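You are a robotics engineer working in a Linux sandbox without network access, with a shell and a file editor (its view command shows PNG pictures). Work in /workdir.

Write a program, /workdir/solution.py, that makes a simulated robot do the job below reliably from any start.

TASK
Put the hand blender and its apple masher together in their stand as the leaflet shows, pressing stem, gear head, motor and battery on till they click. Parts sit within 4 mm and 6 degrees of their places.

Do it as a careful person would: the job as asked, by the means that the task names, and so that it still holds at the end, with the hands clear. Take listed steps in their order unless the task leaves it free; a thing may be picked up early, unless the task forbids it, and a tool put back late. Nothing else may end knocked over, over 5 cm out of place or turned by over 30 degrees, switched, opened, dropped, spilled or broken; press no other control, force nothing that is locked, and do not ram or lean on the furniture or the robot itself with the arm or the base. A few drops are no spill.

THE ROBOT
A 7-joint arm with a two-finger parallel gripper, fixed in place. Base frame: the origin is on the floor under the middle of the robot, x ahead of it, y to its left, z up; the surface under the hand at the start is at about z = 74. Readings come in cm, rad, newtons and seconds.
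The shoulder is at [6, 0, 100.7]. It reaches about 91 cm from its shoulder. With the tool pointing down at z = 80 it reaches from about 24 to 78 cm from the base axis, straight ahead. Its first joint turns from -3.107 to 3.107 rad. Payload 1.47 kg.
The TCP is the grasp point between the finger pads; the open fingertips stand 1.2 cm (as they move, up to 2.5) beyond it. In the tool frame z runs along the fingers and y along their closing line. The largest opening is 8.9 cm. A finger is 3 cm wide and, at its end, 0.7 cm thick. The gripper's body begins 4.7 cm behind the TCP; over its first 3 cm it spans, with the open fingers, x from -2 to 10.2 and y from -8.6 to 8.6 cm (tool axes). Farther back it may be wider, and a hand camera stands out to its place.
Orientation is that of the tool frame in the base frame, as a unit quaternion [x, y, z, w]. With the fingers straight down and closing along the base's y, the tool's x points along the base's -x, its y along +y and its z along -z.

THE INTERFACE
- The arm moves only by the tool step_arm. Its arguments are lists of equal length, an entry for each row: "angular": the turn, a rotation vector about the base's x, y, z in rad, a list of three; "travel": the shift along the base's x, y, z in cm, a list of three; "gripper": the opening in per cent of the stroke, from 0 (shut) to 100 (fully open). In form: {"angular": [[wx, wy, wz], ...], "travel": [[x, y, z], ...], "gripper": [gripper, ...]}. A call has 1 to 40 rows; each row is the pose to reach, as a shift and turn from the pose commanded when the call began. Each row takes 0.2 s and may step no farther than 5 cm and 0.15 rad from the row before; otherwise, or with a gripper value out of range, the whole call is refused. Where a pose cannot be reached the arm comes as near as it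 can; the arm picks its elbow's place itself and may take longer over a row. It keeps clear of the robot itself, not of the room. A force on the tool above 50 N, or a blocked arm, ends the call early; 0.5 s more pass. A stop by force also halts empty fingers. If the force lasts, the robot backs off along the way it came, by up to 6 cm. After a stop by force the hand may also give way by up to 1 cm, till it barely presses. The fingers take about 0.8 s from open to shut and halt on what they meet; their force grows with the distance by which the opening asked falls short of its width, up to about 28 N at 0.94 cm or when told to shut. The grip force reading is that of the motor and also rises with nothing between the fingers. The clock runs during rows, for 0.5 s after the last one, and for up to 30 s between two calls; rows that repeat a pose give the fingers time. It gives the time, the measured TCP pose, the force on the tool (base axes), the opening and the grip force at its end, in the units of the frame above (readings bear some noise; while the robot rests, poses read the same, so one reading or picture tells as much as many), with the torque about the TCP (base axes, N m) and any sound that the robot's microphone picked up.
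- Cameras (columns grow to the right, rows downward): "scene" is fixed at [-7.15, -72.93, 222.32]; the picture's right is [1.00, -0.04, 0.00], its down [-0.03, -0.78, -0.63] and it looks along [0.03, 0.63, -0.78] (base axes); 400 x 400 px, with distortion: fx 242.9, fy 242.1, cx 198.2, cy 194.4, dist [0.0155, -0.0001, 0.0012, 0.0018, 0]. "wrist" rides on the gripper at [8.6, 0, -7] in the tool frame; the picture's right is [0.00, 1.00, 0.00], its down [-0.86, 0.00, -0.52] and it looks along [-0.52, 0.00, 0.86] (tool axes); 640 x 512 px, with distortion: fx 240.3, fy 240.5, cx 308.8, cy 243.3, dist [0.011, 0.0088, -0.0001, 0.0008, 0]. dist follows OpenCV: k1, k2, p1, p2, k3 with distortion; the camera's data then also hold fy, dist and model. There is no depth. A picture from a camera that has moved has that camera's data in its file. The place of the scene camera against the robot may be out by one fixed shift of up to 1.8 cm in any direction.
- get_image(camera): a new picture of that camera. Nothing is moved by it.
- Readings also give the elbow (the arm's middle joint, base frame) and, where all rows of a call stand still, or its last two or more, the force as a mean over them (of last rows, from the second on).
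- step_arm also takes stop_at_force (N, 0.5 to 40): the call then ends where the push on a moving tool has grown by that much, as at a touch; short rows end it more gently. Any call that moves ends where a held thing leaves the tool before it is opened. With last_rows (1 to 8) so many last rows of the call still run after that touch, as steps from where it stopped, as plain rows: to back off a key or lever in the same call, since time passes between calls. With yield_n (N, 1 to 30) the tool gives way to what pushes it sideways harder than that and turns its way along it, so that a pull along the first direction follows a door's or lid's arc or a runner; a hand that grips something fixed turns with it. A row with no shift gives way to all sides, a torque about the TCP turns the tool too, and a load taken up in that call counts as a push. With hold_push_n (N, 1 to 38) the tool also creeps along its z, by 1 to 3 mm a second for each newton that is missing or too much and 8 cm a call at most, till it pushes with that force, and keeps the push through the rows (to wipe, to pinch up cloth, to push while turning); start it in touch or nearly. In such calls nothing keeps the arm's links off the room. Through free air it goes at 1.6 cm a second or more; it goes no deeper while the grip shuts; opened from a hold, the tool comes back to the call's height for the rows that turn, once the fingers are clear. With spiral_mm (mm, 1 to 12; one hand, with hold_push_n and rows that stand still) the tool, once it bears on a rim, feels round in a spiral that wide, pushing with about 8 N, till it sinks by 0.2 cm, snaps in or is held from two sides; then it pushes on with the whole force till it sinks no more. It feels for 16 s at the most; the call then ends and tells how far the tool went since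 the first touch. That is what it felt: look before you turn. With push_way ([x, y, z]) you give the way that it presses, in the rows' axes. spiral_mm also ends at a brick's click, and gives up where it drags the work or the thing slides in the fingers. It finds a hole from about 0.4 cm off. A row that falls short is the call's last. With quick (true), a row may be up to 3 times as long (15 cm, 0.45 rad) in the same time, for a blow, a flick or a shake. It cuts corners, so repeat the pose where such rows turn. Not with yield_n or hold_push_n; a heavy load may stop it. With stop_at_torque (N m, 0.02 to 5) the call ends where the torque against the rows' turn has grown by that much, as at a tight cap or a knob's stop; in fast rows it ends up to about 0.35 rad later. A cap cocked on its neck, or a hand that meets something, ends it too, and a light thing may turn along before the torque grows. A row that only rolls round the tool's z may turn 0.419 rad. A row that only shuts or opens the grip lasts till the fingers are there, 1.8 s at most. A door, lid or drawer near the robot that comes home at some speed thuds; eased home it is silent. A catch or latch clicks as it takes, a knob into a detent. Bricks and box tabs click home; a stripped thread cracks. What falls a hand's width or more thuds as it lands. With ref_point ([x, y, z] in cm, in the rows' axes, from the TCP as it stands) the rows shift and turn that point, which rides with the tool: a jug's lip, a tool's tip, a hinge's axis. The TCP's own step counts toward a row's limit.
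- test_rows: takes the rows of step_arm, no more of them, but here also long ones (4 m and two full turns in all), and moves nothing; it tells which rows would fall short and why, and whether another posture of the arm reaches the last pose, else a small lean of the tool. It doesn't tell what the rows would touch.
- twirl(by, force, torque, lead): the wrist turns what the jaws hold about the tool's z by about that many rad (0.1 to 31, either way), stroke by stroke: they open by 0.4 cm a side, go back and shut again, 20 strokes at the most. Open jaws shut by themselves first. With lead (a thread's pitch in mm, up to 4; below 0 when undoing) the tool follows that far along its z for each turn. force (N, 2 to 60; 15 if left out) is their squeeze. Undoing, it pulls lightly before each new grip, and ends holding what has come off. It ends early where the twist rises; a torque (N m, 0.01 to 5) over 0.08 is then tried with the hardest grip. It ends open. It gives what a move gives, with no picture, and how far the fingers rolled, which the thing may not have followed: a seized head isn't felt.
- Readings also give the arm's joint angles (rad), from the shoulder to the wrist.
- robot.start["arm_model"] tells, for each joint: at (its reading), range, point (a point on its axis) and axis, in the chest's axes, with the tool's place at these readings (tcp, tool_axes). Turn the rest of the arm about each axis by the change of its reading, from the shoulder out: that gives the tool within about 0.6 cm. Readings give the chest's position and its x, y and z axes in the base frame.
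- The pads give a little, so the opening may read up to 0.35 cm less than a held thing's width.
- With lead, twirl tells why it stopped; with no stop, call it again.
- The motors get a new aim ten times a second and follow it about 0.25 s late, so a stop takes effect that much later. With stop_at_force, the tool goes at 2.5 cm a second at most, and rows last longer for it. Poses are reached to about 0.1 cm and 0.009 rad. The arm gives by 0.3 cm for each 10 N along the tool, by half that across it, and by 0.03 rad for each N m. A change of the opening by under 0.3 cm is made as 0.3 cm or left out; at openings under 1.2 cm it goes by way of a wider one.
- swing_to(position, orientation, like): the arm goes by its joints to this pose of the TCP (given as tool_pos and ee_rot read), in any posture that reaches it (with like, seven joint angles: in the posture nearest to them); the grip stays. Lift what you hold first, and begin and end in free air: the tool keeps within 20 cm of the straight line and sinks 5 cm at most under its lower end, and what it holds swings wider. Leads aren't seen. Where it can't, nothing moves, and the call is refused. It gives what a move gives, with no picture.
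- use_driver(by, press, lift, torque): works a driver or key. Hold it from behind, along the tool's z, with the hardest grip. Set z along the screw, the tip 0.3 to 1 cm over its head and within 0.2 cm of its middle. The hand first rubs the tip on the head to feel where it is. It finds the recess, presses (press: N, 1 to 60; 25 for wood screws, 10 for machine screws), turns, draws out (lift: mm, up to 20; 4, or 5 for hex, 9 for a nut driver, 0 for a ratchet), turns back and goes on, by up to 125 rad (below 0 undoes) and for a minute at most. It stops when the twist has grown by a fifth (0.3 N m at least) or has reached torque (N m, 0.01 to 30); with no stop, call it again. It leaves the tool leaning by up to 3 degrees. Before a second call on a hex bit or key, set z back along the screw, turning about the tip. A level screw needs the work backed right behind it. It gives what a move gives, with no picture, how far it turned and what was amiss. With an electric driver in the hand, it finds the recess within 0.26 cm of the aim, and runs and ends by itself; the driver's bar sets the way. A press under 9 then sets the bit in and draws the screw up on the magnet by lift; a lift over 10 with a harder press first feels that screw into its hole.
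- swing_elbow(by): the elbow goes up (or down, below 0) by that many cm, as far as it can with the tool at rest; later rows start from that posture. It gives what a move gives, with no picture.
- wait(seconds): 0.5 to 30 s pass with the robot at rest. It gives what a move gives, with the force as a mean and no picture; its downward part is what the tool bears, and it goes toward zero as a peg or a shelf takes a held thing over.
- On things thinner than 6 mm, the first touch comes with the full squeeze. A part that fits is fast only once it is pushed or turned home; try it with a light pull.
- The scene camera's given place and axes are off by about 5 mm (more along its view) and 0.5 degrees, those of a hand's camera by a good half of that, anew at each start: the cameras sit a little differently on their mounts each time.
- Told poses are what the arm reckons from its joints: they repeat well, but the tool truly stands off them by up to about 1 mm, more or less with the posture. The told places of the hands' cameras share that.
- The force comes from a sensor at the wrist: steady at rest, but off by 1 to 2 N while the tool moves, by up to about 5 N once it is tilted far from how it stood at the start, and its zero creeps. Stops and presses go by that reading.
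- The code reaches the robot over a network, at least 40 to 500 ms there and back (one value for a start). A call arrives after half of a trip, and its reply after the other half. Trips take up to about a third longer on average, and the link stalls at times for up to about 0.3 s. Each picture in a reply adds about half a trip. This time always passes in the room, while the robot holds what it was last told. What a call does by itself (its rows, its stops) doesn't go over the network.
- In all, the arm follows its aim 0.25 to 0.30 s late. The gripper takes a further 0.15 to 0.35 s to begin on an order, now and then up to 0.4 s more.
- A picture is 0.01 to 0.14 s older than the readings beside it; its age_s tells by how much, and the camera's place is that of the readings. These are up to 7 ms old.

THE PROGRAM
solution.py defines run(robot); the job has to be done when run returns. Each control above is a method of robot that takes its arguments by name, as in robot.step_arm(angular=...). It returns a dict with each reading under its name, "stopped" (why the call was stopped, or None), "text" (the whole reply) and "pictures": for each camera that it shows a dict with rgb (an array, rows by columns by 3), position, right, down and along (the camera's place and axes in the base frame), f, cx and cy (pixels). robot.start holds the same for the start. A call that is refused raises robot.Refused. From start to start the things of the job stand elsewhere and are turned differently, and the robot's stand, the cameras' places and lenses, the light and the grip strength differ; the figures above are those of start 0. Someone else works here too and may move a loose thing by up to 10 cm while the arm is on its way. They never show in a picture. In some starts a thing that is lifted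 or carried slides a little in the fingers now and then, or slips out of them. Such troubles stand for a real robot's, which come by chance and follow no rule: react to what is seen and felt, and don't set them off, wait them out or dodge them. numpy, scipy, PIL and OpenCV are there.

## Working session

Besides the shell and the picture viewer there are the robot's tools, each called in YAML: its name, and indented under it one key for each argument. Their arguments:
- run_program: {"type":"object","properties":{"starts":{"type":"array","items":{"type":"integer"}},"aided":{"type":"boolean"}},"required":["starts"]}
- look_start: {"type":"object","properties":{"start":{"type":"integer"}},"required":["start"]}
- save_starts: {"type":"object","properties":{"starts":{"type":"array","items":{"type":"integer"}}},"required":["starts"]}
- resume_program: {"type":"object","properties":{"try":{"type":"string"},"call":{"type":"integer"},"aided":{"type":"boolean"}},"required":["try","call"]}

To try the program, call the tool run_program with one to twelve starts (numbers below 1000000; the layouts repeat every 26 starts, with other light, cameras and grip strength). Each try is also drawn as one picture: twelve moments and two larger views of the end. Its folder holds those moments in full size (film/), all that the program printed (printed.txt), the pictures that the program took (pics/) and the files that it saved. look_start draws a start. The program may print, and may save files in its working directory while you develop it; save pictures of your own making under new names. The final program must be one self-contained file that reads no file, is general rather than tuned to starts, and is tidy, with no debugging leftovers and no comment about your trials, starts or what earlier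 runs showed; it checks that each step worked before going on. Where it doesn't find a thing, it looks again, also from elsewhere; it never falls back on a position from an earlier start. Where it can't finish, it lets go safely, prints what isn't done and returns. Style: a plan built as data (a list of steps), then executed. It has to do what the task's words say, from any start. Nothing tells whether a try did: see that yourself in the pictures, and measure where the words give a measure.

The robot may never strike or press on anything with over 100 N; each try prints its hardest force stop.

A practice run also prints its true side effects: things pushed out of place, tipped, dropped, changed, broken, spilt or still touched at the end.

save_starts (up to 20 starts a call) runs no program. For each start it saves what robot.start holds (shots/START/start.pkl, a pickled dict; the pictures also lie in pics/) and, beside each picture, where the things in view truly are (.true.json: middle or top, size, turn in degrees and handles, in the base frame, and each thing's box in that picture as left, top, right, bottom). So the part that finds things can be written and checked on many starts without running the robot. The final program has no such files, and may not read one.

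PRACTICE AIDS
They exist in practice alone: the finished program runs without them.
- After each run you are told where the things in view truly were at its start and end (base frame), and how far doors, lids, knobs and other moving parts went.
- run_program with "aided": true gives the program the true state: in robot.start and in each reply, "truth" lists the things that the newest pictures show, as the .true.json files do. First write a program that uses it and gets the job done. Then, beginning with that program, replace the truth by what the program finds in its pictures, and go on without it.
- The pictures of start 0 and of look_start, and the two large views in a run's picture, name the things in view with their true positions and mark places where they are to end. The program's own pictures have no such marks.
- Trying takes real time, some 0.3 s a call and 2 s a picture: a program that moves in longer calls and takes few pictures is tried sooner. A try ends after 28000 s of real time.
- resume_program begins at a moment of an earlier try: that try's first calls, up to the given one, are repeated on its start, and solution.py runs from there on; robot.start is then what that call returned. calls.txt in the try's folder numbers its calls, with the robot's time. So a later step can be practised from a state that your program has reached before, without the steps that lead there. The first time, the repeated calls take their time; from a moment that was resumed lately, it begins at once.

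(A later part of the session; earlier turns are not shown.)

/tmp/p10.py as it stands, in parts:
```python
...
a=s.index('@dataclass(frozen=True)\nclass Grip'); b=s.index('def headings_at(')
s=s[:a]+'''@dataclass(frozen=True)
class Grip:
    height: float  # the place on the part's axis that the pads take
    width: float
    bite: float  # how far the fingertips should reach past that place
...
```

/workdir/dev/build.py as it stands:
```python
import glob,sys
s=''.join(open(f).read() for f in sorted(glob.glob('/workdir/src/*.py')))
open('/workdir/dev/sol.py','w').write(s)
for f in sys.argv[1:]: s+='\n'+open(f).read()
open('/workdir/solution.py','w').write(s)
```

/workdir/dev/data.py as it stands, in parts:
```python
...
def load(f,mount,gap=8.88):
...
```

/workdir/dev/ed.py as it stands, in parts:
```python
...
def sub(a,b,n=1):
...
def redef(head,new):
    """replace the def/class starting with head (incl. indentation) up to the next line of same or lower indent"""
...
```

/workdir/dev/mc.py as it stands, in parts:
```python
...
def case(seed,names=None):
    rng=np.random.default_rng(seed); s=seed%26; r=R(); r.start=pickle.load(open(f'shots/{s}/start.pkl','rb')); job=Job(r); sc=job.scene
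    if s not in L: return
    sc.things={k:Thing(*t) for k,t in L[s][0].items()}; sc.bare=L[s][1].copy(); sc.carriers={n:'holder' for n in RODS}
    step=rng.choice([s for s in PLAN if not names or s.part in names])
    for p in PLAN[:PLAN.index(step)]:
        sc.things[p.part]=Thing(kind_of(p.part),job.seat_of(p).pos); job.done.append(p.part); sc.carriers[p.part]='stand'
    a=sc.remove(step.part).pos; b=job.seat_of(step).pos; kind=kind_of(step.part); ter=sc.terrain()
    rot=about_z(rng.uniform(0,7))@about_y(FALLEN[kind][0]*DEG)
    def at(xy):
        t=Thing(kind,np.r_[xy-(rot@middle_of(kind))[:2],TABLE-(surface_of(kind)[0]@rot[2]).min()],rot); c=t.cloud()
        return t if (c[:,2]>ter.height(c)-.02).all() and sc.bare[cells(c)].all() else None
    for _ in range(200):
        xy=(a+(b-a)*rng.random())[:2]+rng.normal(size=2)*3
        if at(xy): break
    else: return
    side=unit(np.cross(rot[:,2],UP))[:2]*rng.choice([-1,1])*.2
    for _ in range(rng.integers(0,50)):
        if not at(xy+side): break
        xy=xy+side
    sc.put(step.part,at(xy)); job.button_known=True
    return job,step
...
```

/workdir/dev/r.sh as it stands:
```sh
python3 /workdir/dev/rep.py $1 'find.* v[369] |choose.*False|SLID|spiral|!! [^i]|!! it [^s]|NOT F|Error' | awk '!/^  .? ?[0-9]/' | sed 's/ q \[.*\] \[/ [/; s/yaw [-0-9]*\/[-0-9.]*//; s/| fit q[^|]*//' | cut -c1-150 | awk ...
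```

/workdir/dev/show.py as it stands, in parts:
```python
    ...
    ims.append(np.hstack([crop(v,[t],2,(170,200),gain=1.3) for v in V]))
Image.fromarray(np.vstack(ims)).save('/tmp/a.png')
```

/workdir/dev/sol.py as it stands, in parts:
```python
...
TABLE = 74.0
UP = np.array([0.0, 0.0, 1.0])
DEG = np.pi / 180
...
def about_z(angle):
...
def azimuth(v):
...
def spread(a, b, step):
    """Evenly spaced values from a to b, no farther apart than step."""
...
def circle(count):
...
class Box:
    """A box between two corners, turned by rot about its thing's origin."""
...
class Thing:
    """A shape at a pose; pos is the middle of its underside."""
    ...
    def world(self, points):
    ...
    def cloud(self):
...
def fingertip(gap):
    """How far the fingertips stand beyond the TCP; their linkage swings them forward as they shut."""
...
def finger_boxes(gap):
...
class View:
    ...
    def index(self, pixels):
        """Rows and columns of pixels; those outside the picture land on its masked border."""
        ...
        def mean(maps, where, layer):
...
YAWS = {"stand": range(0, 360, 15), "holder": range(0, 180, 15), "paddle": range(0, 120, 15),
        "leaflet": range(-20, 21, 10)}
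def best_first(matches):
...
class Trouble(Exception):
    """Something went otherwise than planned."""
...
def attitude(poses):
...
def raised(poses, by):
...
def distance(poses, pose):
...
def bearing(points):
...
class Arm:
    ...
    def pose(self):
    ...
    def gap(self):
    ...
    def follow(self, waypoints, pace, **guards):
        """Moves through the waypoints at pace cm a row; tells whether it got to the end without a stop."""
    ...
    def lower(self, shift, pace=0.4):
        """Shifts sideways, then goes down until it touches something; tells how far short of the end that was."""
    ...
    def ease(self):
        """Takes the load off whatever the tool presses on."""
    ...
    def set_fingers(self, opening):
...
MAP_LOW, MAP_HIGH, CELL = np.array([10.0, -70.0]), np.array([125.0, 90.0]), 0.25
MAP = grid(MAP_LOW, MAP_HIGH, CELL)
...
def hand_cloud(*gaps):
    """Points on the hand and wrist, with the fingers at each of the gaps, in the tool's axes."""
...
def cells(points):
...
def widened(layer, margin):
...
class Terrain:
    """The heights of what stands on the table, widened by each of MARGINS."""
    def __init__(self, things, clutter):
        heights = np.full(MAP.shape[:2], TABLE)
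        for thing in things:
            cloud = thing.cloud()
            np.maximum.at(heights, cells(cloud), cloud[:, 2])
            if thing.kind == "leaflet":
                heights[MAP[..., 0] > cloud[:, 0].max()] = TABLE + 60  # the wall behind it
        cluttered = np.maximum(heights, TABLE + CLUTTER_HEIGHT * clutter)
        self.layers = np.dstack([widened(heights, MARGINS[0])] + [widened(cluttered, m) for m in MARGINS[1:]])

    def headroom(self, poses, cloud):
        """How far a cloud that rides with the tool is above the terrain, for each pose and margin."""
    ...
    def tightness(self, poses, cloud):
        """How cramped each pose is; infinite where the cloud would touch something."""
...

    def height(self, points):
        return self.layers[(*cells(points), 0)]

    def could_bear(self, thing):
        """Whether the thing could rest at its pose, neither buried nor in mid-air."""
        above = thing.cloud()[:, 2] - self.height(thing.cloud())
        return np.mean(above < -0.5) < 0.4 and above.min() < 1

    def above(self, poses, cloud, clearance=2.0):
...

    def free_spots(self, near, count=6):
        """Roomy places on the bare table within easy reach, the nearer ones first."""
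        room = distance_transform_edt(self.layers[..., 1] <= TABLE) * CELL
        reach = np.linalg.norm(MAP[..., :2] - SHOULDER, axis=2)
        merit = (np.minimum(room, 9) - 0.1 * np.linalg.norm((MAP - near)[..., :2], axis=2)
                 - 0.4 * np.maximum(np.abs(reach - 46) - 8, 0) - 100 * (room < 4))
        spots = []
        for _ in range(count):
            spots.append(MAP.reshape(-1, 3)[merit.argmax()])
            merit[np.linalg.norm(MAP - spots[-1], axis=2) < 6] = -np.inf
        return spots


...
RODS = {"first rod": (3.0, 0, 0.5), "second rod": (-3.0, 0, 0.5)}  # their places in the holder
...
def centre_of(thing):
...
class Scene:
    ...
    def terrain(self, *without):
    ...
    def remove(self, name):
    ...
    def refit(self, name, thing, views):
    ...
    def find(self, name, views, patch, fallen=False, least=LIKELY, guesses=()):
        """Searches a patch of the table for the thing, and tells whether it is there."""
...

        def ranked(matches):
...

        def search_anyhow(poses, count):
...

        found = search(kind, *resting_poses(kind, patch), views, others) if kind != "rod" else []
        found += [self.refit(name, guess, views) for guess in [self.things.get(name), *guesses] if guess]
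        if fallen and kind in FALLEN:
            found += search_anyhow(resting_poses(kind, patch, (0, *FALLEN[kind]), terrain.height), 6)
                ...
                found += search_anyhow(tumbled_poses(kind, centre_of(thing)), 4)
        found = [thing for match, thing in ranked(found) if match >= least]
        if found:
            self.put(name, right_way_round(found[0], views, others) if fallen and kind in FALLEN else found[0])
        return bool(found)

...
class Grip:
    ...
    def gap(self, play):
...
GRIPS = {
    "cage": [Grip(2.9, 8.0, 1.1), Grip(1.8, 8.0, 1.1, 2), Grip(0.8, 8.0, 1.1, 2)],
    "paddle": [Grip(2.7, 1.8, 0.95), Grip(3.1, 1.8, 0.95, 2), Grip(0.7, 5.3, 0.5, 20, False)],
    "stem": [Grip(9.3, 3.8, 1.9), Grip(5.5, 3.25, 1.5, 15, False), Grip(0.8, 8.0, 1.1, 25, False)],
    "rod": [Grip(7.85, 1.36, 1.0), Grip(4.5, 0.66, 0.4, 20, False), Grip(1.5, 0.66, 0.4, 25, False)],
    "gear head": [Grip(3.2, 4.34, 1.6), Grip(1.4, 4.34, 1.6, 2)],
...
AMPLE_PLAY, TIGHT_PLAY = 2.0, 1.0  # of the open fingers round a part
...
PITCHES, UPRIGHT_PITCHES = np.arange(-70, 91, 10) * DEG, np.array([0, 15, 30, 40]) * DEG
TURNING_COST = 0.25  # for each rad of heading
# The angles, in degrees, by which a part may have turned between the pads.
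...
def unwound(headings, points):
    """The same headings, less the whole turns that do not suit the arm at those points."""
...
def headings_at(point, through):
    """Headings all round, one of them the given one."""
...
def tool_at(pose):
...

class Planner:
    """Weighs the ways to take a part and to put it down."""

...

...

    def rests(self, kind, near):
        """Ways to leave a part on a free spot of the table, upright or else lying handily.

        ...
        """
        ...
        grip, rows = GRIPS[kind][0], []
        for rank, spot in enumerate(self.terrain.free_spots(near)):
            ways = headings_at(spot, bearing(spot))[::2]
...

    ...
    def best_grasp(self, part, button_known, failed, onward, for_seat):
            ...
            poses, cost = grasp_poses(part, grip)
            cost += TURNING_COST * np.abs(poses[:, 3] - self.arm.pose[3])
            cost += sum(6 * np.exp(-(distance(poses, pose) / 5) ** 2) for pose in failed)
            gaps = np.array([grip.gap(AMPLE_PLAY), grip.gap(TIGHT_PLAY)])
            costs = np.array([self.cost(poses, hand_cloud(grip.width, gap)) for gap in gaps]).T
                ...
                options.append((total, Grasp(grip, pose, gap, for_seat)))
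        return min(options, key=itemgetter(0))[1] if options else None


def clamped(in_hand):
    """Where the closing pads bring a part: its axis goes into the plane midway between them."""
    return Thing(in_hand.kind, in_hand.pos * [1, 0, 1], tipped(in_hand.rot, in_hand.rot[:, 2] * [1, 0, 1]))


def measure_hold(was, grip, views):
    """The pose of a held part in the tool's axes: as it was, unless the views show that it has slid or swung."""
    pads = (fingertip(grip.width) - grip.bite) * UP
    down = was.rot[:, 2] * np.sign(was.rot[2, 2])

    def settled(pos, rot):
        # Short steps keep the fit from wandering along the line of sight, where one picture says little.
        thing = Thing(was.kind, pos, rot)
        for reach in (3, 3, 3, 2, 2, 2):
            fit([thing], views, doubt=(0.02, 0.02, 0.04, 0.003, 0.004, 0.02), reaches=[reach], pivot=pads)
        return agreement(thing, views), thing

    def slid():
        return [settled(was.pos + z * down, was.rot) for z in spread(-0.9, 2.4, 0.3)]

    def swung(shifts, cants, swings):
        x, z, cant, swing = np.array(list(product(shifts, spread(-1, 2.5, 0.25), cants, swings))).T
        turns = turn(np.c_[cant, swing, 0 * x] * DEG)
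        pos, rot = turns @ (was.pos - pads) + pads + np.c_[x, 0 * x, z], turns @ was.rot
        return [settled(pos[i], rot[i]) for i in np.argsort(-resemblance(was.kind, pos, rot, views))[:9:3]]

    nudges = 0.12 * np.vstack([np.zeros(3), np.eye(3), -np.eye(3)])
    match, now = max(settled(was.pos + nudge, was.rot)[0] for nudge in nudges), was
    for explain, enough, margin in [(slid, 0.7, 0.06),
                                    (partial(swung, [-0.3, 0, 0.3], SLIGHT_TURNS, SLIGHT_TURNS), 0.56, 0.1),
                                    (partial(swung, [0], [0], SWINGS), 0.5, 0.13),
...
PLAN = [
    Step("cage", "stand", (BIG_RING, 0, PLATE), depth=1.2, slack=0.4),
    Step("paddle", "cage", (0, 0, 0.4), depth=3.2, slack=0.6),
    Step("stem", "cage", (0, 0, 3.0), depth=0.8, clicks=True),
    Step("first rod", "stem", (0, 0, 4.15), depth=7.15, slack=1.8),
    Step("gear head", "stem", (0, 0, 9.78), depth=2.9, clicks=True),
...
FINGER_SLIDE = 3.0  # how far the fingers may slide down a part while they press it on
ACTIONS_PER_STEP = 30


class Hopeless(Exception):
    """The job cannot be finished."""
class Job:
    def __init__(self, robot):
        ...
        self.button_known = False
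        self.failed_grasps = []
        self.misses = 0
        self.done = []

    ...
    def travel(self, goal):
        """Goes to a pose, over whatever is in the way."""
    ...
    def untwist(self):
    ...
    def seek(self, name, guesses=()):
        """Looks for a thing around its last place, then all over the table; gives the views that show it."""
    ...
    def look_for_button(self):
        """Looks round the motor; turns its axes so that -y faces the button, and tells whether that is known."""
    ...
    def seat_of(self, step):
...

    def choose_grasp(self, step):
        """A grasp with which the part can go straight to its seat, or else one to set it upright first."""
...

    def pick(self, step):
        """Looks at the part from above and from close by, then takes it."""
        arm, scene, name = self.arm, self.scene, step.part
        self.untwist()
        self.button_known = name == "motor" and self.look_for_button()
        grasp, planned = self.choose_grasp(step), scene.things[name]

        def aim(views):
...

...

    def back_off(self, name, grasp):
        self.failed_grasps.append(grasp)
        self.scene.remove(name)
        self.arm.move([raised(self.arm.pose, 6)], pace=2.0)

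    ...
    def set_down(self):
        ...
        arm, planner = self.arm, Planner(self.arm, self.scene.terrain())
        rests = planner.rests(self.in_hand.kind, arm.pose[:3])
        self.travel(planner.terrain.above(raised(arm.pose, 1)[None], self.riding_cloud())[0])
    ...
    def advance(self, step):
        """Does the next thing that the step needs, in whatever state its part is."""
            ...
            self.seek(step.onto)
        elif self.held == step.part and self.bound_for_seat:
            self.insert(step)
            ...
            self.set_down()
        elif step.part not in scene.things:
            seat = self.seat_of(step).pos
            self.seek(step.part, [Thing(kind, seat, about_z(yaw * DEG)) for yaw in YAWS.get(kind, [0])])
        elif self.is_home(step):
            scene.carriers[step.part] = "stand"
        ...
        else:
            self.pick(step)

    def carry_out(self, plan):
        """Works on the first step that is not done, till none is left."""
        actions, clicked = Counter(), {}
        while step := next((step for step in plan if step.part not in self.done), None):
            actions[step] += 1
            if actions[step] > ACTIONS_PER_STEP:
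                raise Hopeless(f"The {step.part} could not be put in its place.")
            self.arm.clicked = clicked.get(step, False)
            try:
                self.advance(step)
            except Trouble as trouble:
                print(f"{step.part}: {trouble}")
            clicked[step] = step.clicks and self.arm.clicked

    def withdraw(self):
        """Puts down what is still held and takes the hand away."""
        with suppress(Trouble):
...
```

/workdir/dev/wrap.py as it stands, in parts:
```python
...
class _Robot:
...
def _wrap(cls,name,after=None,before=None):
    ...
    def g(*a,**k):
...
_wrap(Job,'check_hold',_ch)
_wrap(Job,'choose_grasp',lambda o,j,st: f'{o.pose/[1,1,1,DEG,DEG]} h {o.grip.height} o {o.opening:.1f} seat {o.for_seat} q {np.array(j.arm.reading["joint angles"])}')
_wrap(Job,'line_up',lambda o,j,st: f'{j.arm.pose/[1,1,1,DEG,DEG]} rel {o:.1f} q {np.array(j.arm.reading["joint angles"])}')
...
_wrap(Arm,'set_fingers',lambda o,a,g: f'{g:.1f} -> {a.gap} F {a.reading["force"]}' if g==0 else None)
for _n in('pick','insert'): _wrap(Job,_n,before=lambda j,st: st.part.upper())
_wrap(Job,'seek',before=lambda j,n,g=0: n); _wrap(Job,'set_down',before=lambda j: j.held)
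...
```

```bash
cd /workdir && cat > /tmp/e.py <<'E'
exec(open('/workdir/dev/ed.py').read())
redef('def grasp_poses(','''
def grasp_poses(part, grip):
    """The poses in which the tool might take the part, and what speaks against each."""
    if np.sin(part.tilt) < np.sin(8 * DEG):
        headings, offsets = headings_at(part.pos, bearing(part.pos) + 7 * DEG), [0]
    else:
        headings, offsets = headings_at(part.pos, azimuth(part.rot[:, 2]))[::12], [0, -1.1, 1.1]
    pitches = UPRIGHT_PITCHES if part.tilt < 8 * DEG else PITCHES
    share, offset, heading, pitch = np.array(list(product((1, 0.65, 0.4), offsets, headings, pitches))).T
    poses = np.c_[np.tile(part.world(grip.height * UP), (len(share), 1)), heading, pitch]
    on_pad = np.c_[offset, 0 * offset, fingertip(grip.width) - share * grip.bite]
    poses[:, :3] -= np.einsum("nij,nj->ni", attitude(poses), on_pad)
    return poses, grip.cost + 8 * (1 - share) + 3 * np.abs(offset)
''')
E
python3 /tmp/e.py; cat > dev/mc2.py <<'E'
__name__='x'; exec(open('/workdir/dev/mc.py').read())
bad=[1, 5, 6, 11, 18, 22, 24, 43, 45, 64, 68, 83, 85,92, 95, 98, 102, 128, 133, 135, 141, 153, 157, 162, 172, 176]
def real():
    for s,name,th in pickle.load(open('dev/cases.pkl','rb')):
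        job,_=case(s); job.scene.things={k:Thing(*t) for k,t in th.items()}; step=[p for p in PLAN if p.part==name][0]
        job.done=[p.part for p in PLAN[:PLAN.index(step)]]; job.scene.carriers={**{n:'holder' for n in RODS if n!=name},**{n:'stand' for n in job.done}}
        yield -s,job,step
ims=[]
for seed,job,step in list(real())+[(s,*case(s)) for s in bad]:
    part=job.scene.things[step.part]; T=job.scene.terrain(step.part); t0=time.time()
    try: g=job.choose_grasp(step)
    except Trouble: g=None
    if g: print(seed,step.part,g.grip.height,(g.pose[3:]/DEG).round(),g.for_seat,f'{time.time()-t0:.1f}s'); continue
    h=np.clip((T.layers[...,0]-TABLE)*12+60*(T.layers[...,0]>TABLE),0,255).astype('uint8'); im=np.dstack([h,h,np.maximum(h,90*~job.scene.bare).astype('uint8')]); im[cells(part.cloud())]=(255,0,0); im[cells(part.world(GRIPS[part.kind][0].height*UP)+.3*circle(8))]=(255,255,0)
    i,j=cells(centre_of(part)); im=np.pad(im,((70,70),(70,70),(0,0)))[i:i+140,j:j+140][::-1,::-1].copy(); im=cv2.resize(im,(200,200)); cv2.putText(im,f'{seed} {part.kind} {part.pos[0]:.0f}',(2,12),0,.45,(0,255,0)); im[-1]=im[:,-1]=(0,90,0); ims.append(im)
while len(ims)%6: ims.append(0*ims[0])
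Image.fromarray(np.vstack([np.hstack(ims[i:i+6]) for i in range(0,len(ims),6)])).save('/tmp/a.png')
E
cp /tmp/cases.pkl dev/; python3 dev/mc2.py
```

```text
5 second rod 1.5 [-36.   0.] False 1.1s
11 paddle 2.7 [-160.  -10.] False 2.9s
24 first rod 4.5 [163.   0.] False 1.3s
64 gear head 1.4 [ 30. -10.] False 1.0s
85 second rod 7.85 [189. -10.] False 1.4s
102 first rod 4.5 [-125.    0.] False 1.3s
133 gear head 3.2 [25. 10.] False 0.8s
135 gear head 3.2 [-67.  30.] False 0.8s
141 first rod 7.85 [-140.    0.] False 1.5s
153 second rod 4.5 [-142.    0.] False 1.4s
157 cage 2.9 [-14.  10.] False 1.1s
```

View /tmp/a.png

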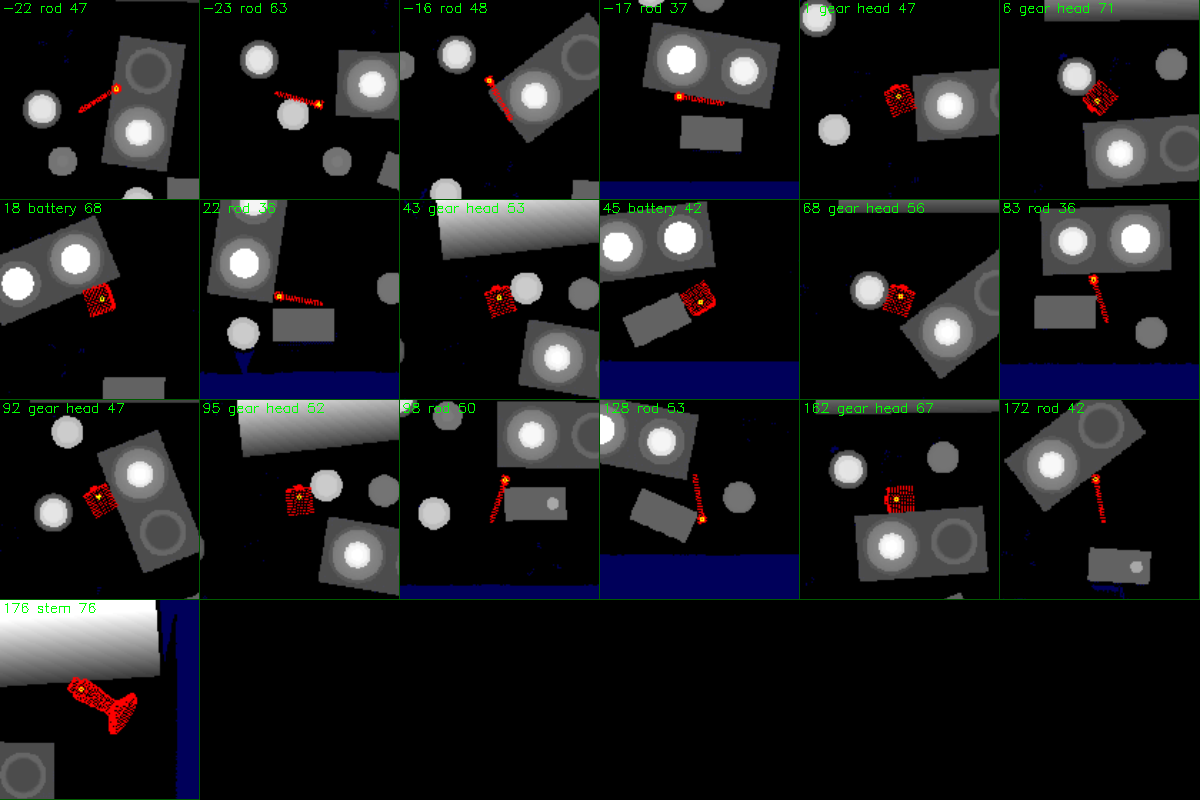

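```bash
cd /workdir && cat > /tmp/e.py <<'E'
exec(open('/workdir/dev/ed.py').read())
sub('''        return min(options, key=itemgetter(0))[1] if options else None
''','''        return min(options, key=itemgetter(0))[1] if options else None

    def strokes(self, part, way, length):
        """Paths on which the shut fingers push the part that way and that far, each as four poses."""
        axes, tips = about_z(way), finger_boxes(0)[0].corners
        tips, body = np.vstack([tips, tips * [1, -1, 1]]), (part.cloud() - centre_of(part)) @ axes
        aside, heading, pitch = np.array(list(product((0, -1.4, 1.4), way + np.arange(8) * 45 * DEG, SHOVE_PITCHES))).T
        poses = np.c_[centre_of(part) + np.outer(aside, axes[:, 1]), unwound(heading, part.pos), pitch]
        tips = tips @ attitude(poses).transpose(0, 2, 1) @ axes
        rear = body[np.abs(body[:, 1]) < 3, 0].min()
        poses[:, :3] += np.outer(rear - tips[..., 0].max(1) - 0.3, axes[:, 0])
        poses[:, 2] = TABLE - tips[..., 2].min(1)
        paths = poses[:, None] + np.outer(np.linspace(0, length + 1, 4), np.r_[axes[:, 0], 0, 0])
        lift = 0.2 - self.terrain.headroom(paths.reshape(-1, 5), hand_cloud(0))[:, 0].reshape(-1, 4).min(1)
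        return raised(paths, lift[:, None])[TABLE + lift < centre_of(part)[2]]

    def best_shove(self, part, failed):
        """The best path for pushing a hemmed-in part to where it can be taken."""
        options, cloud = [], part.cloud()
        for way, length in product(azimuth(part.rot[:, 2]) + np.arange(12) * 30 * DEG, (3, 6, 10)):
            shifts = spread(about_z(way)[:, 0], length * about_z(way)[:, 0], 1)
            passed = cloud + shifts[:, None]
            blocked = np.mean(passed[..., 2] < self.terrain.height(passed, 1) - 0.3, axis=1)
            if blocked.max() > 0.25 or blocked[-1] > 0.03 or not len(paths := self.strokes(part, way, length)):
                continue
            costs = self.cost(paths.reshape(-1, 5), hand_cloud(0)).reshape(-1, 4).max(1) + shunning(paths[:, 0], failed)
            grip = GRIPS[part.kind][0]
            poses, awkward = grasp_poses(replace(part, pos=part.pos + shifts[-1]), grip)
            awkward = min((awkward + self.cost(poses, hand_cloud(grip.gap(AMPLE_PLAY)))).min(), 30)
            options.append((costs.min() + awkward + 0.4 * length, paths[costs.argmin()]))
        cost, path = min(options, key=itemgetter(0), default=(np.inf, None))
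        return path if np.isfinite(cost) else None
''')
sub('''            cost += sum(6 * np.exp(-(distance(poses, pose) / 5) ** 2) for pose in failed)
''','')
sub('''            cost += TURNING_COST * np.abs(poses[:, 3] - self.arm.pose[3])
''','''            cost += TURNING_COST * np.abs(poses[:, 3] - self.arm.pose[3]) + shunning(poses, failed)
''')
sub('''class Planner:
''','''def shunning(poses, failed):
    """A cost for being close to poses that have not worked."""
    return sum(6 * np.exp(-(distance(poses, pose) / 5) ** 2) for pose in failed)


class Planner:
''')
sub('''TURNING_COST = 0.25''','''SHOVE_PITCHES = np.array([-25, 0, 25, 45]) * DEG
TURNING_COST = 0.25''')
redef('    def height(self, points','''
    def height(self, points, layer=0):
        return self.layers[(*cells(points), layer)]
''')
E
python3 /tmp/e.py; python3 - <<'E'
s=open('/workdir/dev/mc2.py').read()
s=s.replace("bad=[1, 5, 6, 11, 18, 22, 24, 43, 45, 64, 68, 83, 85,92, 95, 98, 102, 128, 133, 135, 141, 153, 157, 162, 172, 176]","bad=[1,6,18,22,43,45,68,83,92,95,98,128,162,172,176]")
s=s.replace("    i,j=cells(","""    t0=time.time(); p=Planner(job.arm,T).best_shove(part,[]); print(seed,None if p is None else ((p[0,3:]/DEG).round(),p[0,2].round(1)),f'{time.time()-t0:.1f}s',end='; ')
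    if p is not None:
        for k,q in enumerate(p):
            c=tool_at(q).world(hand_cloud(0)); im[cells(c[c[:,2]<c[:,2].min()+1.5])]=(0,255,255) if k else (0,255,0)
    i,j=cells(""")
open('/workdir/dev/mc2.py','w').write(s)
E
python3 dev/mc2.py | sed 's/array//g; s/np.float64//g'
```

```text
-22 (([  1., -25.]), (78.0)) 1.7s; -23 None 0.2s; -16 None 0.8s; -17 None 0.3s; 1 (([  6., -25.]), (77.6)) 2.8s; 6 None 1.0s; 18 (([-117.,  -25.]), (77.0)) 3.2s; 22 None 0.6s; 43 (([78.,  0.]), (78.5)) 2.4s; 45 (([-103.,  -25.]), (77.8)) 2.4s; 68 (([-65., -25.]), (77.8)) 1.2s; 83 None 0.4s; 92 None 1.3s; 95 (([126., -25.]), (77.0)) 2.8s; 98 None 1.1s; 128 (([-126.,    0.]), (76.6)) 1.2s; 162 (([-56.,   0.]), (78.0)) 2.0s; 172 (([-80., -25.]), (77.0)) 2.0s; 176 (([149., -25.]), (77.8)) 3.7s; 
```

View /tmp/a.png

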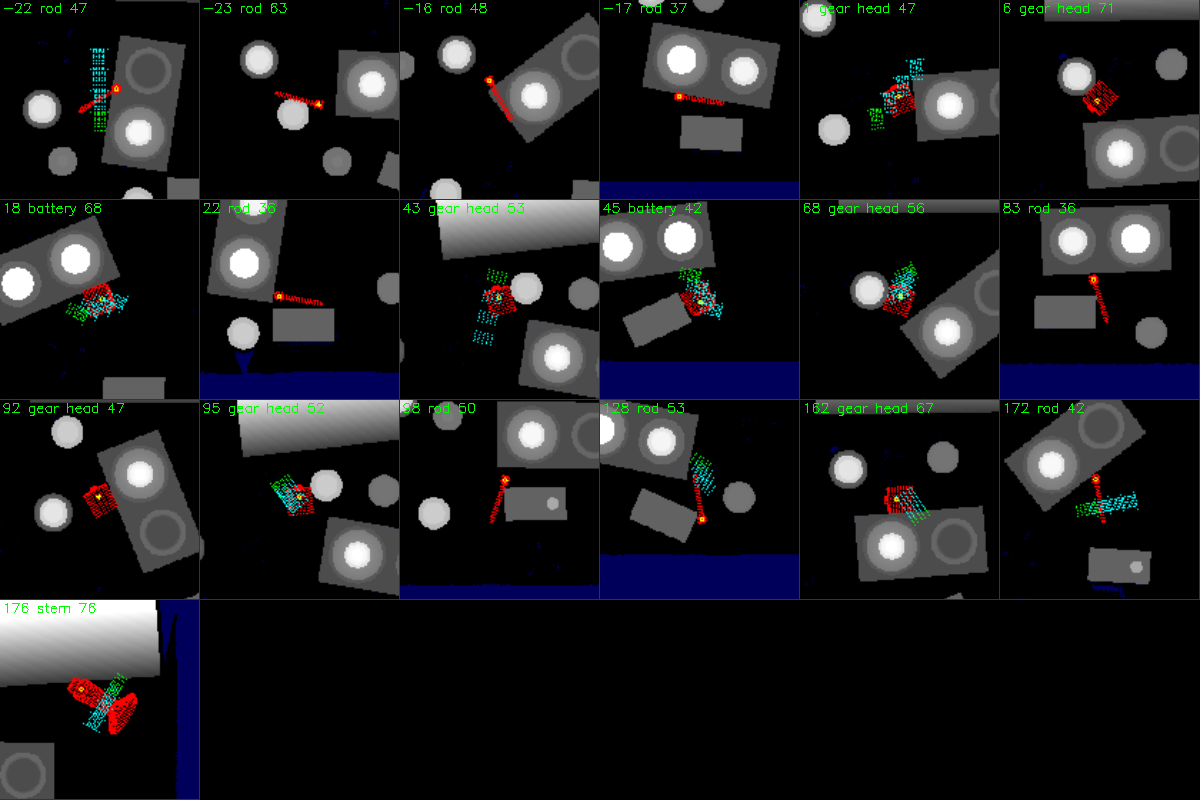

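```bash
cd /workdir && cat > /tmp/e.py <<'E'
exec(open('/workdir/dev/ed.py').read())
redef('    def strokes(','''
    def strokes(self, part, way, length):
        """Paths on which the shut fingers push the part that way and that far, each as four poses."""
        axes, centre = about_z(way), centre_of(part)
        body = (part.cloud() - centre) @ axes
        asides = spread(body[:, 1].min() - 1, body[:, 1].max() + 1, 1.2)
        aside, heading, pitch = np.array(list(product(asides, way + np.arange(8) * 45 * DEG, SHOVE_PITCHES))).T
        poses = np.c_[np.zeros((len(aside), 3)), unwound(heading, centre), pitch]
        tips = SHUT_TIPS.corners @ attitude(poses).transpose(0, 2, 1) @ axes + np.outer(aside, [0, 1, 0])[:, None]
        low, high = tips.min(1), tips.max(1)
        met = (body[:, 1] > low[:, 1:2] + 0.2) & (body[:, 1] < high[:, 1:2] - 0.2)
        rear = np.where(met, body[:, 0], body[:, 0].max()).min(1)
        poses[:, :3] = centre + np.c_[rear - high[:, 0] - 0.6, aside, TABLE - centre[2] - low[:, 2]] @ axes.T
        paths = poses[met.mean(1) > 0.12, None] + np.outer(np.linspace(0, length + 1, 4), np.r_[axes[:, 0], 0, 0])
        lift = 0.2 - self.terrain.headroom(paths.reshape(-1, 5), hand_cloud(0))[:, 0].reshape(-1, 4).min(1)
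        return raised(paths, lift[:, None])[TABLE + lift < centre[2]]
''')
sub('''            passed = cloud + shifts[:, None]
            blocked = np.mean(passed[..., 2] < self.terrain.height(passed, 1) - 0.3, axis=1)
            if blocked.max() > 0.25 or blocked[-1] > 0.03 or not len(paths := self.strokes(part, way, length)):
''','''            if not self.terrain.lets_pass(cloud + shifts[:, None]) or not len(paths := self.strokes(part, way, length)):
''')
redef('    def height(self, points','''
    def height(self, points):
        return self.layers[(*cells(points), 0)]

    def lets_pass(self, points):
        """Whether the points are over the table and do no more than graze what stands on it."""
        return not (self.clutter[cells(points)] | (points[..., 2] < self.cores[cells(points)] - 0.4)).any()
''')
sub('''        cluttered = np.maximum(''','''        self.clutter, self.cores = clutter > 0, -widened(-widened(heights, CELL), 1.0)
        cluttered = np.maximum(''')
sub('''SHOVE_PITCHES = np.array([-25, 0, 25, 45]) * DEG
''','''SHOVE_PITCHES = np.array([-30, -12, 0, 25, 45]) * DEG
SHUT_TIPS = Box((-1.5, -0.8, fingertip(0) - 0.5), (1.5, 0.8, fingertip(0)))
''')
E
python3 /tmp/e.py; python3 dev/mc2.py | sed 's/array//g; s/np.float64//g'
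```

```text
-22 (([  1., -30.]), (77.6)) 6.3s; -23 None 2.3s; -16 None 4.0s; -17 (([126., -30.]), (77.1)) 2.8s; 1 (([ -9., -30.]), (77.1)) 6.6s; 6 (([93., 45.]), (77.0)) 3.1s; 18 (([-102.,    0.]), (78.0)) 7.7s; 22 (([-25., -12.]), (76.9)) 3.2s; 43 (([78.,  0.]), (78.5)) 5.8s; 45 (([-103.,  -30.]), (78.4)) 5.4s; 68 (([-65., -12.]), (78.3)) 2.7s; 83 None 1.3s; 92 (([-135.,  -30.]), (78.8)) 4.0s; 95 (([66.,  0.]), (78.5)) 6.4s; 98 (([176., -12.]), (77.1)) 3.6s; 128 (([69., 45.]), (77.0)) 3.4s; 162 (([-41., -12.]), (78.6)) 5.5s; 172 (([-65., -30.]), (77.1)) 7.4s; 176 (([119., -30.]), (77.1)) 11.1s; 
```

View /tmp/a.png

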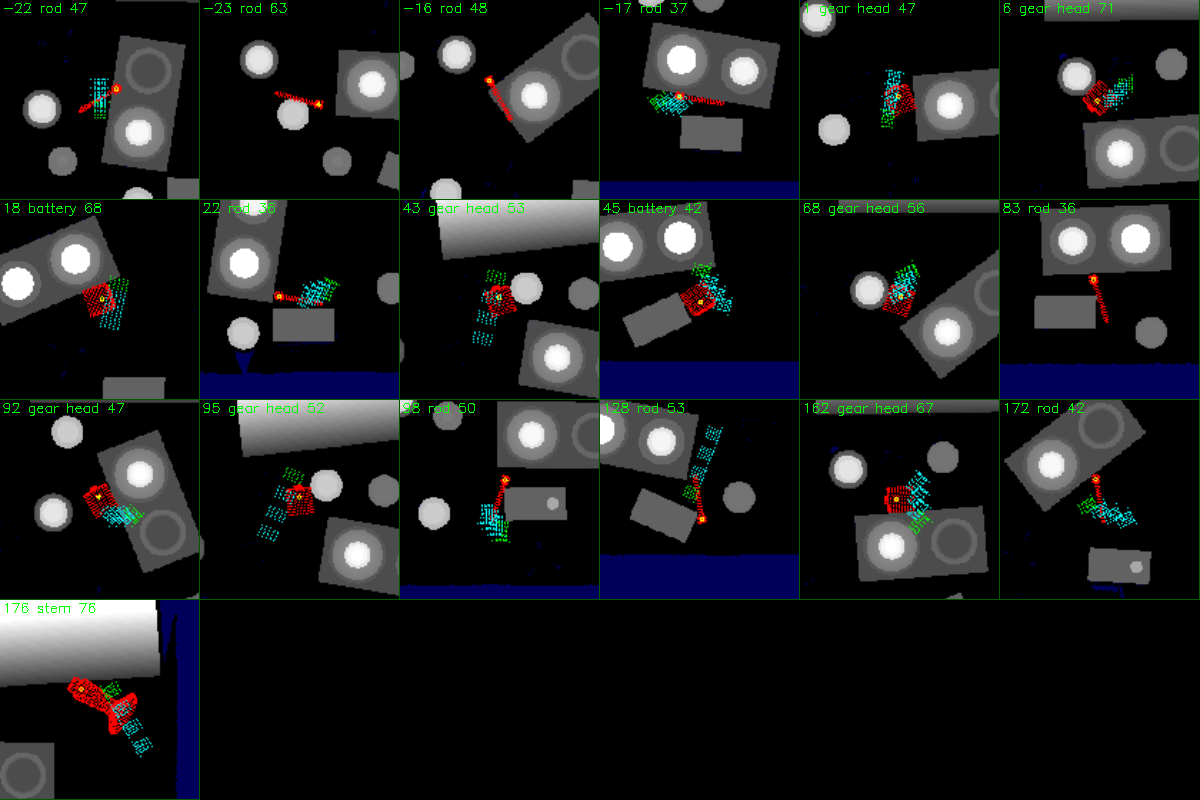

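```bash
cd /workdir && cat > /tmp/e.py <<'E'
exec(open('/workdir/dev/ed.py').read())
redef('    def best_shove(','''
    def best_shove(self, part, failed):
        """The best path for pushing a hemmed-in part to where it can be taken; None if there is none."""
        options, itself = [], Terrain([part], self.terrain.clutter)
        for way, length in product(azimuth(part.rot[:, 2]) + np.arange(12) * 30 * DEG, (3, 6, 10)):
            ahead, across, _ = about_z(way).T
            if self.terrain.lets_pass(part.cloud() + spread(ahead, length * ahead, 1)[:, None]):
                paths = self.strokes(part, way, length)
                paths = paths[np.isfinite(itself.tightness(paths[:, 0], hand_cloud(0)))]
                costs = (self.cost(paths.reshape(-1, 5), hand_cloud(0)).reshape(-1, 4).max(1)
                         + 3 * np.abs((paths[:, 0, :3] - centre_of(part)) @ across) + shunning(paths[:, 0], failed)
                         + min(self.awkwardness(replace(part, pos=part.pos + length * ahead)) + 0.4 * length, 30))
                options += [(cost, path) for cost, path in zip(costs, paths) if np.isfinite(cost)]
        return cheapest(options)

    def awkwardness(self, part):
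        """The least cost of getting the open fingers round the part."""
        grip = GRIPS[part.kind][0]
        poses, costs = grasp_poses(part, grip)
        return (costs + self.cost(poses, hand_cloud(grip.width, grip.gap(TIGHT_PLAY)))).min()
''')
sub('        return min(options, key=itemgetter(0))[1] if options else None\n','        return cheapest(options)\n')
sub('''def shunning(''','''def cheapest(options):
    """The choice that costs least among pairs of a cost and a choice; None if there are none."""
    return min(options, key=itemgetter(0))[1] if options else None


def shunning(''')
sub('def free_spots(self, near, count=6):','def free_spots(self, near, shun, count=6):')
sub('''"""Roomy places on the bare table within easy reach, the nearer ones first."""''','''"""Roomy places on the bare table within easy reach and far from the things to shun, the nearer ones first."""''')
sub('''        spots = []
        for _ in range(count):''','''        merit -= sum(50 * (np.linalg.norm(MAP - centre_of(thing), axis=2) < 20) for thing in shun)
        spots = []
        for _ in range(count):''')
sub('def rests(self, kind, near):','def rests(self, kind, near, shun):')
sub('self.terrain.free_spots(near)','self.terrain.free_spots(near, shun)')
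redef('    def choose_grasp(','''
    def choose_grasp(self, name, step):
        """A grasp with which a part can go straight to its seat, or else one to set it down elsewhere."""
        self.button_known = name == "motor" and self.look_for_button()
        part, planner = self.scene.things[name], Planner(self.arm, self.scene.terrain(name))
        best_for = partial(planner.best_grasp, part, self.button_known, self.failed_poses)
        if name == step.part and (part.tilt < 30 * DEG or part.kind == "rod"):
            if grasp := best_for(partial(planner.seating, seat=self.seat_of(step), slack=step.slack), True):
                return grasp
        rests = planner.rests(part.kind, centre_of(part), self.hemmed_in)
        return best_for(partial(planner.setting_down, rests=rests), False)

    def fetch(self, step):
        """Takes the step's part; if that is hemmed in, takes a neighbour that is in the way or pushes it free."""
        scene, self.hemmed_in = self.scene, []
        self.untwist()
        if grasp := self.choose_grasp(step.part, step):
            return self.pick(step.part, grasp)
        part = scene.things[step.part]
        self.hemmed_in = [part]
        loose = [name for name in GRIPS if name in scene.things and name not in (step.part, *self.done)]
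        for name in sorted(loose, key=lambda name: np.linalg.norm(scene.things[name].pos - part.pos)):
            if (np.linalg.norm(scene.things[name].pos - centre_of(part)) < 18
                    and np.isfinite(Planner(self.arm, scene.terrain(step.part, name)).awkwardness(part))
                    and (grasp := self.choose_grasp(name, step))):
                return self.pick(name, grasp)
        return self.shove(step.part)

    def shove(self, name):
        """Pushes a part into the open with the shut fingers."""
        arm, scene = self.arm, self.scene
        path = Planner(arm, scene.terrain(name)).best_shove(scene.things[name], self.failed_poses)
        if path is None:
            scene.remove(name)
            raise Trouble("the hand cannot get at it")
        arm.set_fingers(0)
        self.travel(raised(path[0], 4))
        if arm.lower(-4 * UP) < 0.6:
            arm.follow([arm.pose + path[-1] - path[0]], pace=0.4, stop_at_force=5.0)
        arm.ease()
        self.back_off(name, path[0])
''')
sub('''    def pick(self, step):
        """Looks at the part from above and from close by, then takes it."""
        arm, scene, name = self.arm, self.scene, step.part
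        self.untwist()
        self.button_known = name == "motor" and self.look_for_button()
        grasp, planned = self.choose_grasp(step), scene.things[name]
''','''    def pick(self, name, grasp):
        """Looks at a part from above and from close by, then takes it."""
        arm, scene, planned = self.arm, self.scene, self.scene.things[name]
''')
sub('''    def back_off(self, name, grasp):
        self.failed_grasps.append(grasp)
''','''    def back_off(self, name, pose):
        """Lifts the hand from a part that it may have disturbed."""
        self.failed_poses.append(pose)
''')
sub('''        self.failed_grasps = []
        self.misses''','''        self.failed_poses = []
        self.hemmed_in = []  # parts round which room is being made
        self.misses''')
sub('self.failed_grasps = []','self.failed_poses = []')
sub('planner.rests(self.in_hand.kind, arm.pose[:3])','planner.rests(self.in_hand.kind, arm.pose[:3], self.hemmed_in)')
sub('            self.pick(step)\n','            self.fetch(step)\n')
sub('''        elif step.part not in scene.things:
            seat = self.seat_of(step).pos
            self.seek(step.part, [Thing(kind, seat, about_z(yaw * DEG)) for yaw in YAWS.get(kind, [0])])
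''','')
sub('''        elif self.held == step.part and self.bound_for_seat:''','''        elif step.part not in (*scene.things, self.held):
            seat = self.seat_of(step).pos
            self.seek(step.part, [Thing(kind, seat, about_z(yaw * DEG)) for yaw in YAWS.get(kind, [0])])
        elif self.held == step.part and self.bound_for_seat:''')
sub('''        found += [self.refit(name, guess, views) for guess in [self.things.get(name), *guesses] if guess]
''','')
sub('''        found = [thing for match, thing in ranked(found) if match >= least]
''','''        expected = [self.refit(name, guess, views) for guess in [self.things.get(name), *guesses] if guess]
        found = [thing for match, thing in best_first(ranked(found) + expected) if match >= least]
''')
redef('    def carry_out(','''
    def carry_out(self, plan):
        """Works on the first step that is not done, till none is left."""
        actions, troubles, clicked = Counter(), Counter(), {}
        while step := next((step for step in plan if step.part not in self.done), None):
            actions[step] += 1
            if actions[step] > ACTIONS_PER_STEP or SAME_TROUBLES in troubles.values():
                raise Hopeless(f"The {step.part} could not be put in its place.")
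            self.arm.clicked = clicked.get(step, False)
            try:
                self.advance(step)
            except Trouble as trouble:
                print(f"{step.part}: {trouble}")
                troubles[step, str(trouble)] += 1
            clicked[step] = step.clicks and self.arm.clicked
''')
sub('ACTIONS_PER_STEP = 30\n','ACTIONS_PER_STEP, SAME_TROUBLES = 50, 6  # after so many the job is given up\n')
sub("lambda o,j,st: f'{o.pose/","lambda o,j,n,st: n+' NONE' if not o else f'{o.pose/")
sub("for _n in('pick','insert'): _wrap(Job,_n,before=lambda j,st: st.part.upper())","_wrap(Job,'insert',before=lambda j,st: st.part.upper()); _wrap(Job,'pick',before=lambda j,n,g: n.upper()); _wrap(Job,'shove',before=lambda j,n: n)\n_wrap(Planner,'best_shove',lambda o,*a: 'none' if o is None else f'{o[0]/[1,1,1,DEG,DEG]} by {(o[-1]-o[0])[:2]}')")
E
python3 /tmp/e.py; sed -i 's/job.choose_grasp(step)/job.choose_grasp(step.part,step)/' dev/mc.py dev/mc2.py; sed -i 's/job.button_known=True/job.look_for_button=lambda: True/' dev/mc.py; sed -i 's/choose.\*False|/choose.*False|NONE|best_shove|/' dev/r.sh; python3 dev/build.py dev/wrap.py dev/drop.py; python3 dev/lint.py;  python3 dev/mc2.py | sed 's/array//g; s/np.float64//g'; echo; python3 dev/rep.py 020_start16 'find.* v[369] |choose|SLID|!! |set_down|set_fingers' | sed -n '/paddle/p' | cut -c1-150; python3 dev/rep.py 020_start20 'find.* v[369] |choose|SLID|!! |set_down|set_fingers' | sed -n '/batter/p' | cut -c1-150 | head
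```

```text
undefined set() unused set() long [] 1767
-22 (([  1., -30.]), (78.1)) 8.2s; -23 None 4.0s; -16 None 5.9s; -17 (([126., -30.]), (77.1)) 4.3s; 1 (([-9.,  0.]), (76.6)) 7.6s; 6 (([-87., -12.]), (78.5)) 4.3s; 18 (([153., -30.]), (77.3)) 8.5s; 22 (([-25., -12.]), (76.9)) 4.4s; 43 (([-102.,   25.]), (78.6)) 6.7s; 45 (([-73.,  45.]), (79.1)) 5.5s; 68 (([-65., -12.]), (78.3)) 3.8s; 83 None 2.2s; 92 (([45., 45.]), (77.0)) 5.6s; 95 (([-114.,   25.]), (78.9)) 7.2s; 98 (([176., -12.]), (77.1)) 5.1s; 128 (([-126.,    0.]), (76.6)) 4.1s; 162 (([-56., -12.]), (78.3)) 6.6s; 172 (([-80., -30.]), (77.1)) 7.8s; 176 (([-46.,  25.]), (78.7)) 9.8s; 
    14 26.1 find paddle v6 q .62 [37.57 15.43 74. ] ax [-. -. 1.] err [. .05 . ] tilt .0/0 yaw 100/-21.0 [1.7s]
  pic:paddle  69 175.3 choose_grasp [37.54 15.44 78.26 18.09 . ] h 2.7 o 3.8 seat True q [.14 .18 .08 2.18 -.01 .78 -1.68] [2.2s]
  pic:paddle  75 190.9 set_fingers .0 -> 1.81 F [.2, .0, .5] 
  ins:paddle  77 195.6 !! it slipped out of the fingers
  see:paddle  85 213.5 find paddle v3 q .61 [38.88 21.26 76.21] ax [-. -.9 -.43] err [.68 -.17 .28] tilt 115.6/115 yaw 13/166.0 [4.9s]
  see:paddle  91 232.3 find paddle v3 q .65 [38.94 21.25 76.22] ax [-.01 -.9 -.43] err [.72 -.18 .29] tilt 115.3/115 yaw 13/166.0 [4.3s]
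  pic:paddle  91 232.3 choose_grasp [38.9 18.08 76.98 -90.66 -10. ] h 3.1 o 3.8 seat False q [.06 -.29 .39 2.48 .14 .94 1.94] [.6s]
  pic:paddle  97 248.8 set_fingers .0 -> 1.72 F [-.2, .1, .2] 
  set:paddle  97 248.8 set_down paddle
  set:paddle  99 252.3 check_hold SLID q .48 [-3.3 .09 1.24] 107.0 | fit q .47 d [-. -. .] 107.0 | err [.66 .04 .27] tilt 117.3/116 yaw 17/166.0 [.8s]
  set:paddle 100 258.4 !! it slipped out of the fingers
  see:paddle 108 275.8 find paddle v3 q .55 [42.9 35.38 74.13] ax [-.04 -.05 1. ] err [.73 .29 .13] tilt 3.9/180 yaw -44/-163.0 [4.1s]
  pic:paddle 110 285.8 choose_grasp [42.78 35.24 78.37 95.8 . ] h 2.7 o 3.8 seat True q [.56 -.2 .02 2.1 .01 1.24 -1.93] [1.4s]
  pic:paddle 116 298.7 !! the fingers touched something on their way down
  see:paddle 122 312.9 find paddle v3 q .65 [43.1 35.3 77.45] ax [-.01 -.01 -1. ] err [.78 .18 .05] tilt 179.4/180 yaw -164/-163.0 [5.1s]
  see:paddle 128 334.1 find paddle v3 q .63 [43.07 35.29 77.5 ] ax [. . -1.] err [.78 .19 .1 ] tilt 179.8/180 yaw -163/-163.0 [5.2s]
  pic:paddle 128 334.1 choose_grasp [43.23 36.22 78.44 80.58 -30. ] h .7 o 6.3 seat False q [.96 .32 -.22 1.86 .08 .98 -.07] [3.6s]
  pic:paddle 134 355.0 set_fingers .0 -> 1.76 F [.6, .0, -.4] 
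  pic:paddle 136 358.3 !! the fingers did not close on it
  see:paddle 142 373.1 find paddle v3 q .65 [42.78 34.38 77.34] ax [-.02 -.01 -1. ] [4.8s]
  see:paddle 148 394.2 find paddle v3 q .68 [42.72 34.39 77.49] ax [.01 -.01 -1. ] [4.8s]
  pic:paddle 148 394.2 choose_grasp [42.92 35.47 78.1 -99.88 40. ] h .7 o 7.3 seat False q [.31 .11 .45 2.15 -.06 .89 -3.02] [3.4s]
  pic:paddle 155 425.0 set_fingers .0 -> .0 F [.4, -.2, -.5] 
  pic:paddle 157 428.6 !! the fingers did not close on it
  see:paddle 163 442.4 find paddle v3 q .61 [41.1 30.71 76.18] ax [.23 .87 -.44] err [.69 -.01 .23] tilt 115.9/115 yaw -29/179.0 [5.1s]
  see:paddle 169 462.4 find paddle v3 q .66 [41.09 30.68 76.23] ax [.23 .88 -.41] err [.68 -.03 .33] tilt 114.5/115 yaw -28/179.0 [5.2s]
  pic:paddle 169 462.4 choose_grasp [41.9 33.76 77.03 75.31 -10. ] h 3.1 o 2.8 seat False q [.77 .01 -.07 2.19 .01 .93 2.52] [.7s]
  pic:paddle 175 484.9 set_fingers .0 -> 1.72 F [.3, .2, .1] 
  set:paddle 175 484.9 set_down paddle
  set:paddle 177 486.8 check_hold SLID q .52 [-3.06 -.1 1.15] 106.1 | fit q .53 d [-.01 . . ] 106.2 | err [.65 .01 .38] tilt 116.3/118 yaw -33/178.0 [
  see:paddle 188 518.3 find paddle v3 q .66 [46.4 30.61 74. ] ax [. . 1.] err [-.01 .02 . ] tilt .0/0 yaw 8/8.0 [4.8s]
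  pic:paddle 188 518.3 choose_grasp [46.4 30.61 78.25 29.15 . ] h 2.7 o 2.8 seat True q [.96 .19 -.38 1.86 .21 1.17 -2.09] [1.7s]
  pic:paddle 194 539.1 set_fingers .0 -> 1.68 F [-.3, .0, .6] 
  ins:paddle 196 543.0 check_hold SLID q .60 [.01 .02 3.82] -.2 | fit q .58 d [-.01 . -. ] -.1 | err [-.02 -.05 .11] tilt .3/0 yaw -53/-53.0 
    14 21.9 find battery v6 q .69 [40.45 -16. 73.96] ax [. . 1.] err [.05 -.1 -.04] tilt .0/0 [1.5s]
  pic:batter 316 692.3 choose_grasp [40.44 -15.98 77.86 27.11 . ] h 3.0 o 6.8 seat True q [-.14 .45 .05 1.23 -.02 1.49 -.46] 
  pic:batter 322 705.0 set_fingers .0 -> 4.76 F [-.4, .3, .1] 
  ins:batter 324 711.4 !! it slipped out of the fingers
  see:batter 332 727.2 find battery v3 q .50 [65.98 -8.12 79.15] ax [.64 -.47 -.6 ] err [51.15 .02 70.68] tilt 127.0/90 [3.4s]
  see:batter 338 745.0 find battery v3 q .50 [68.23 -8.84 73.44] ax [.15 -.16 .98] err [52.2 .08 68.83] tilt 12.5/90 [3.4s]
  pic:batter 338 745.0 !! the hand cannot get at it
  see:batter 344 761.4 find battery v3 NOT FOUND [2.8s]
  see:batter 356 786.7 find battery v9 NOT FOUND [11.3s]
  see:batter 368 822.4 !! the battery is nowhere to be seen
```

```bash
cd /workdir && cat > dev/short.py <<'E'
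_P.update({k:0 for k in GRIPS}); _P.update({'rod':1,'gear head':1}); del PLAN[5:]
E
python3 dev/build.py dev/wrap.py dev/drop.py dev/short.py; tail -3 solution.py
```

```text
_D.hook=_hook

_P.update({k:0 for k in GRIPS}); _P.update({'rod':1,'gear head':1}); del PLAN[5:]
```

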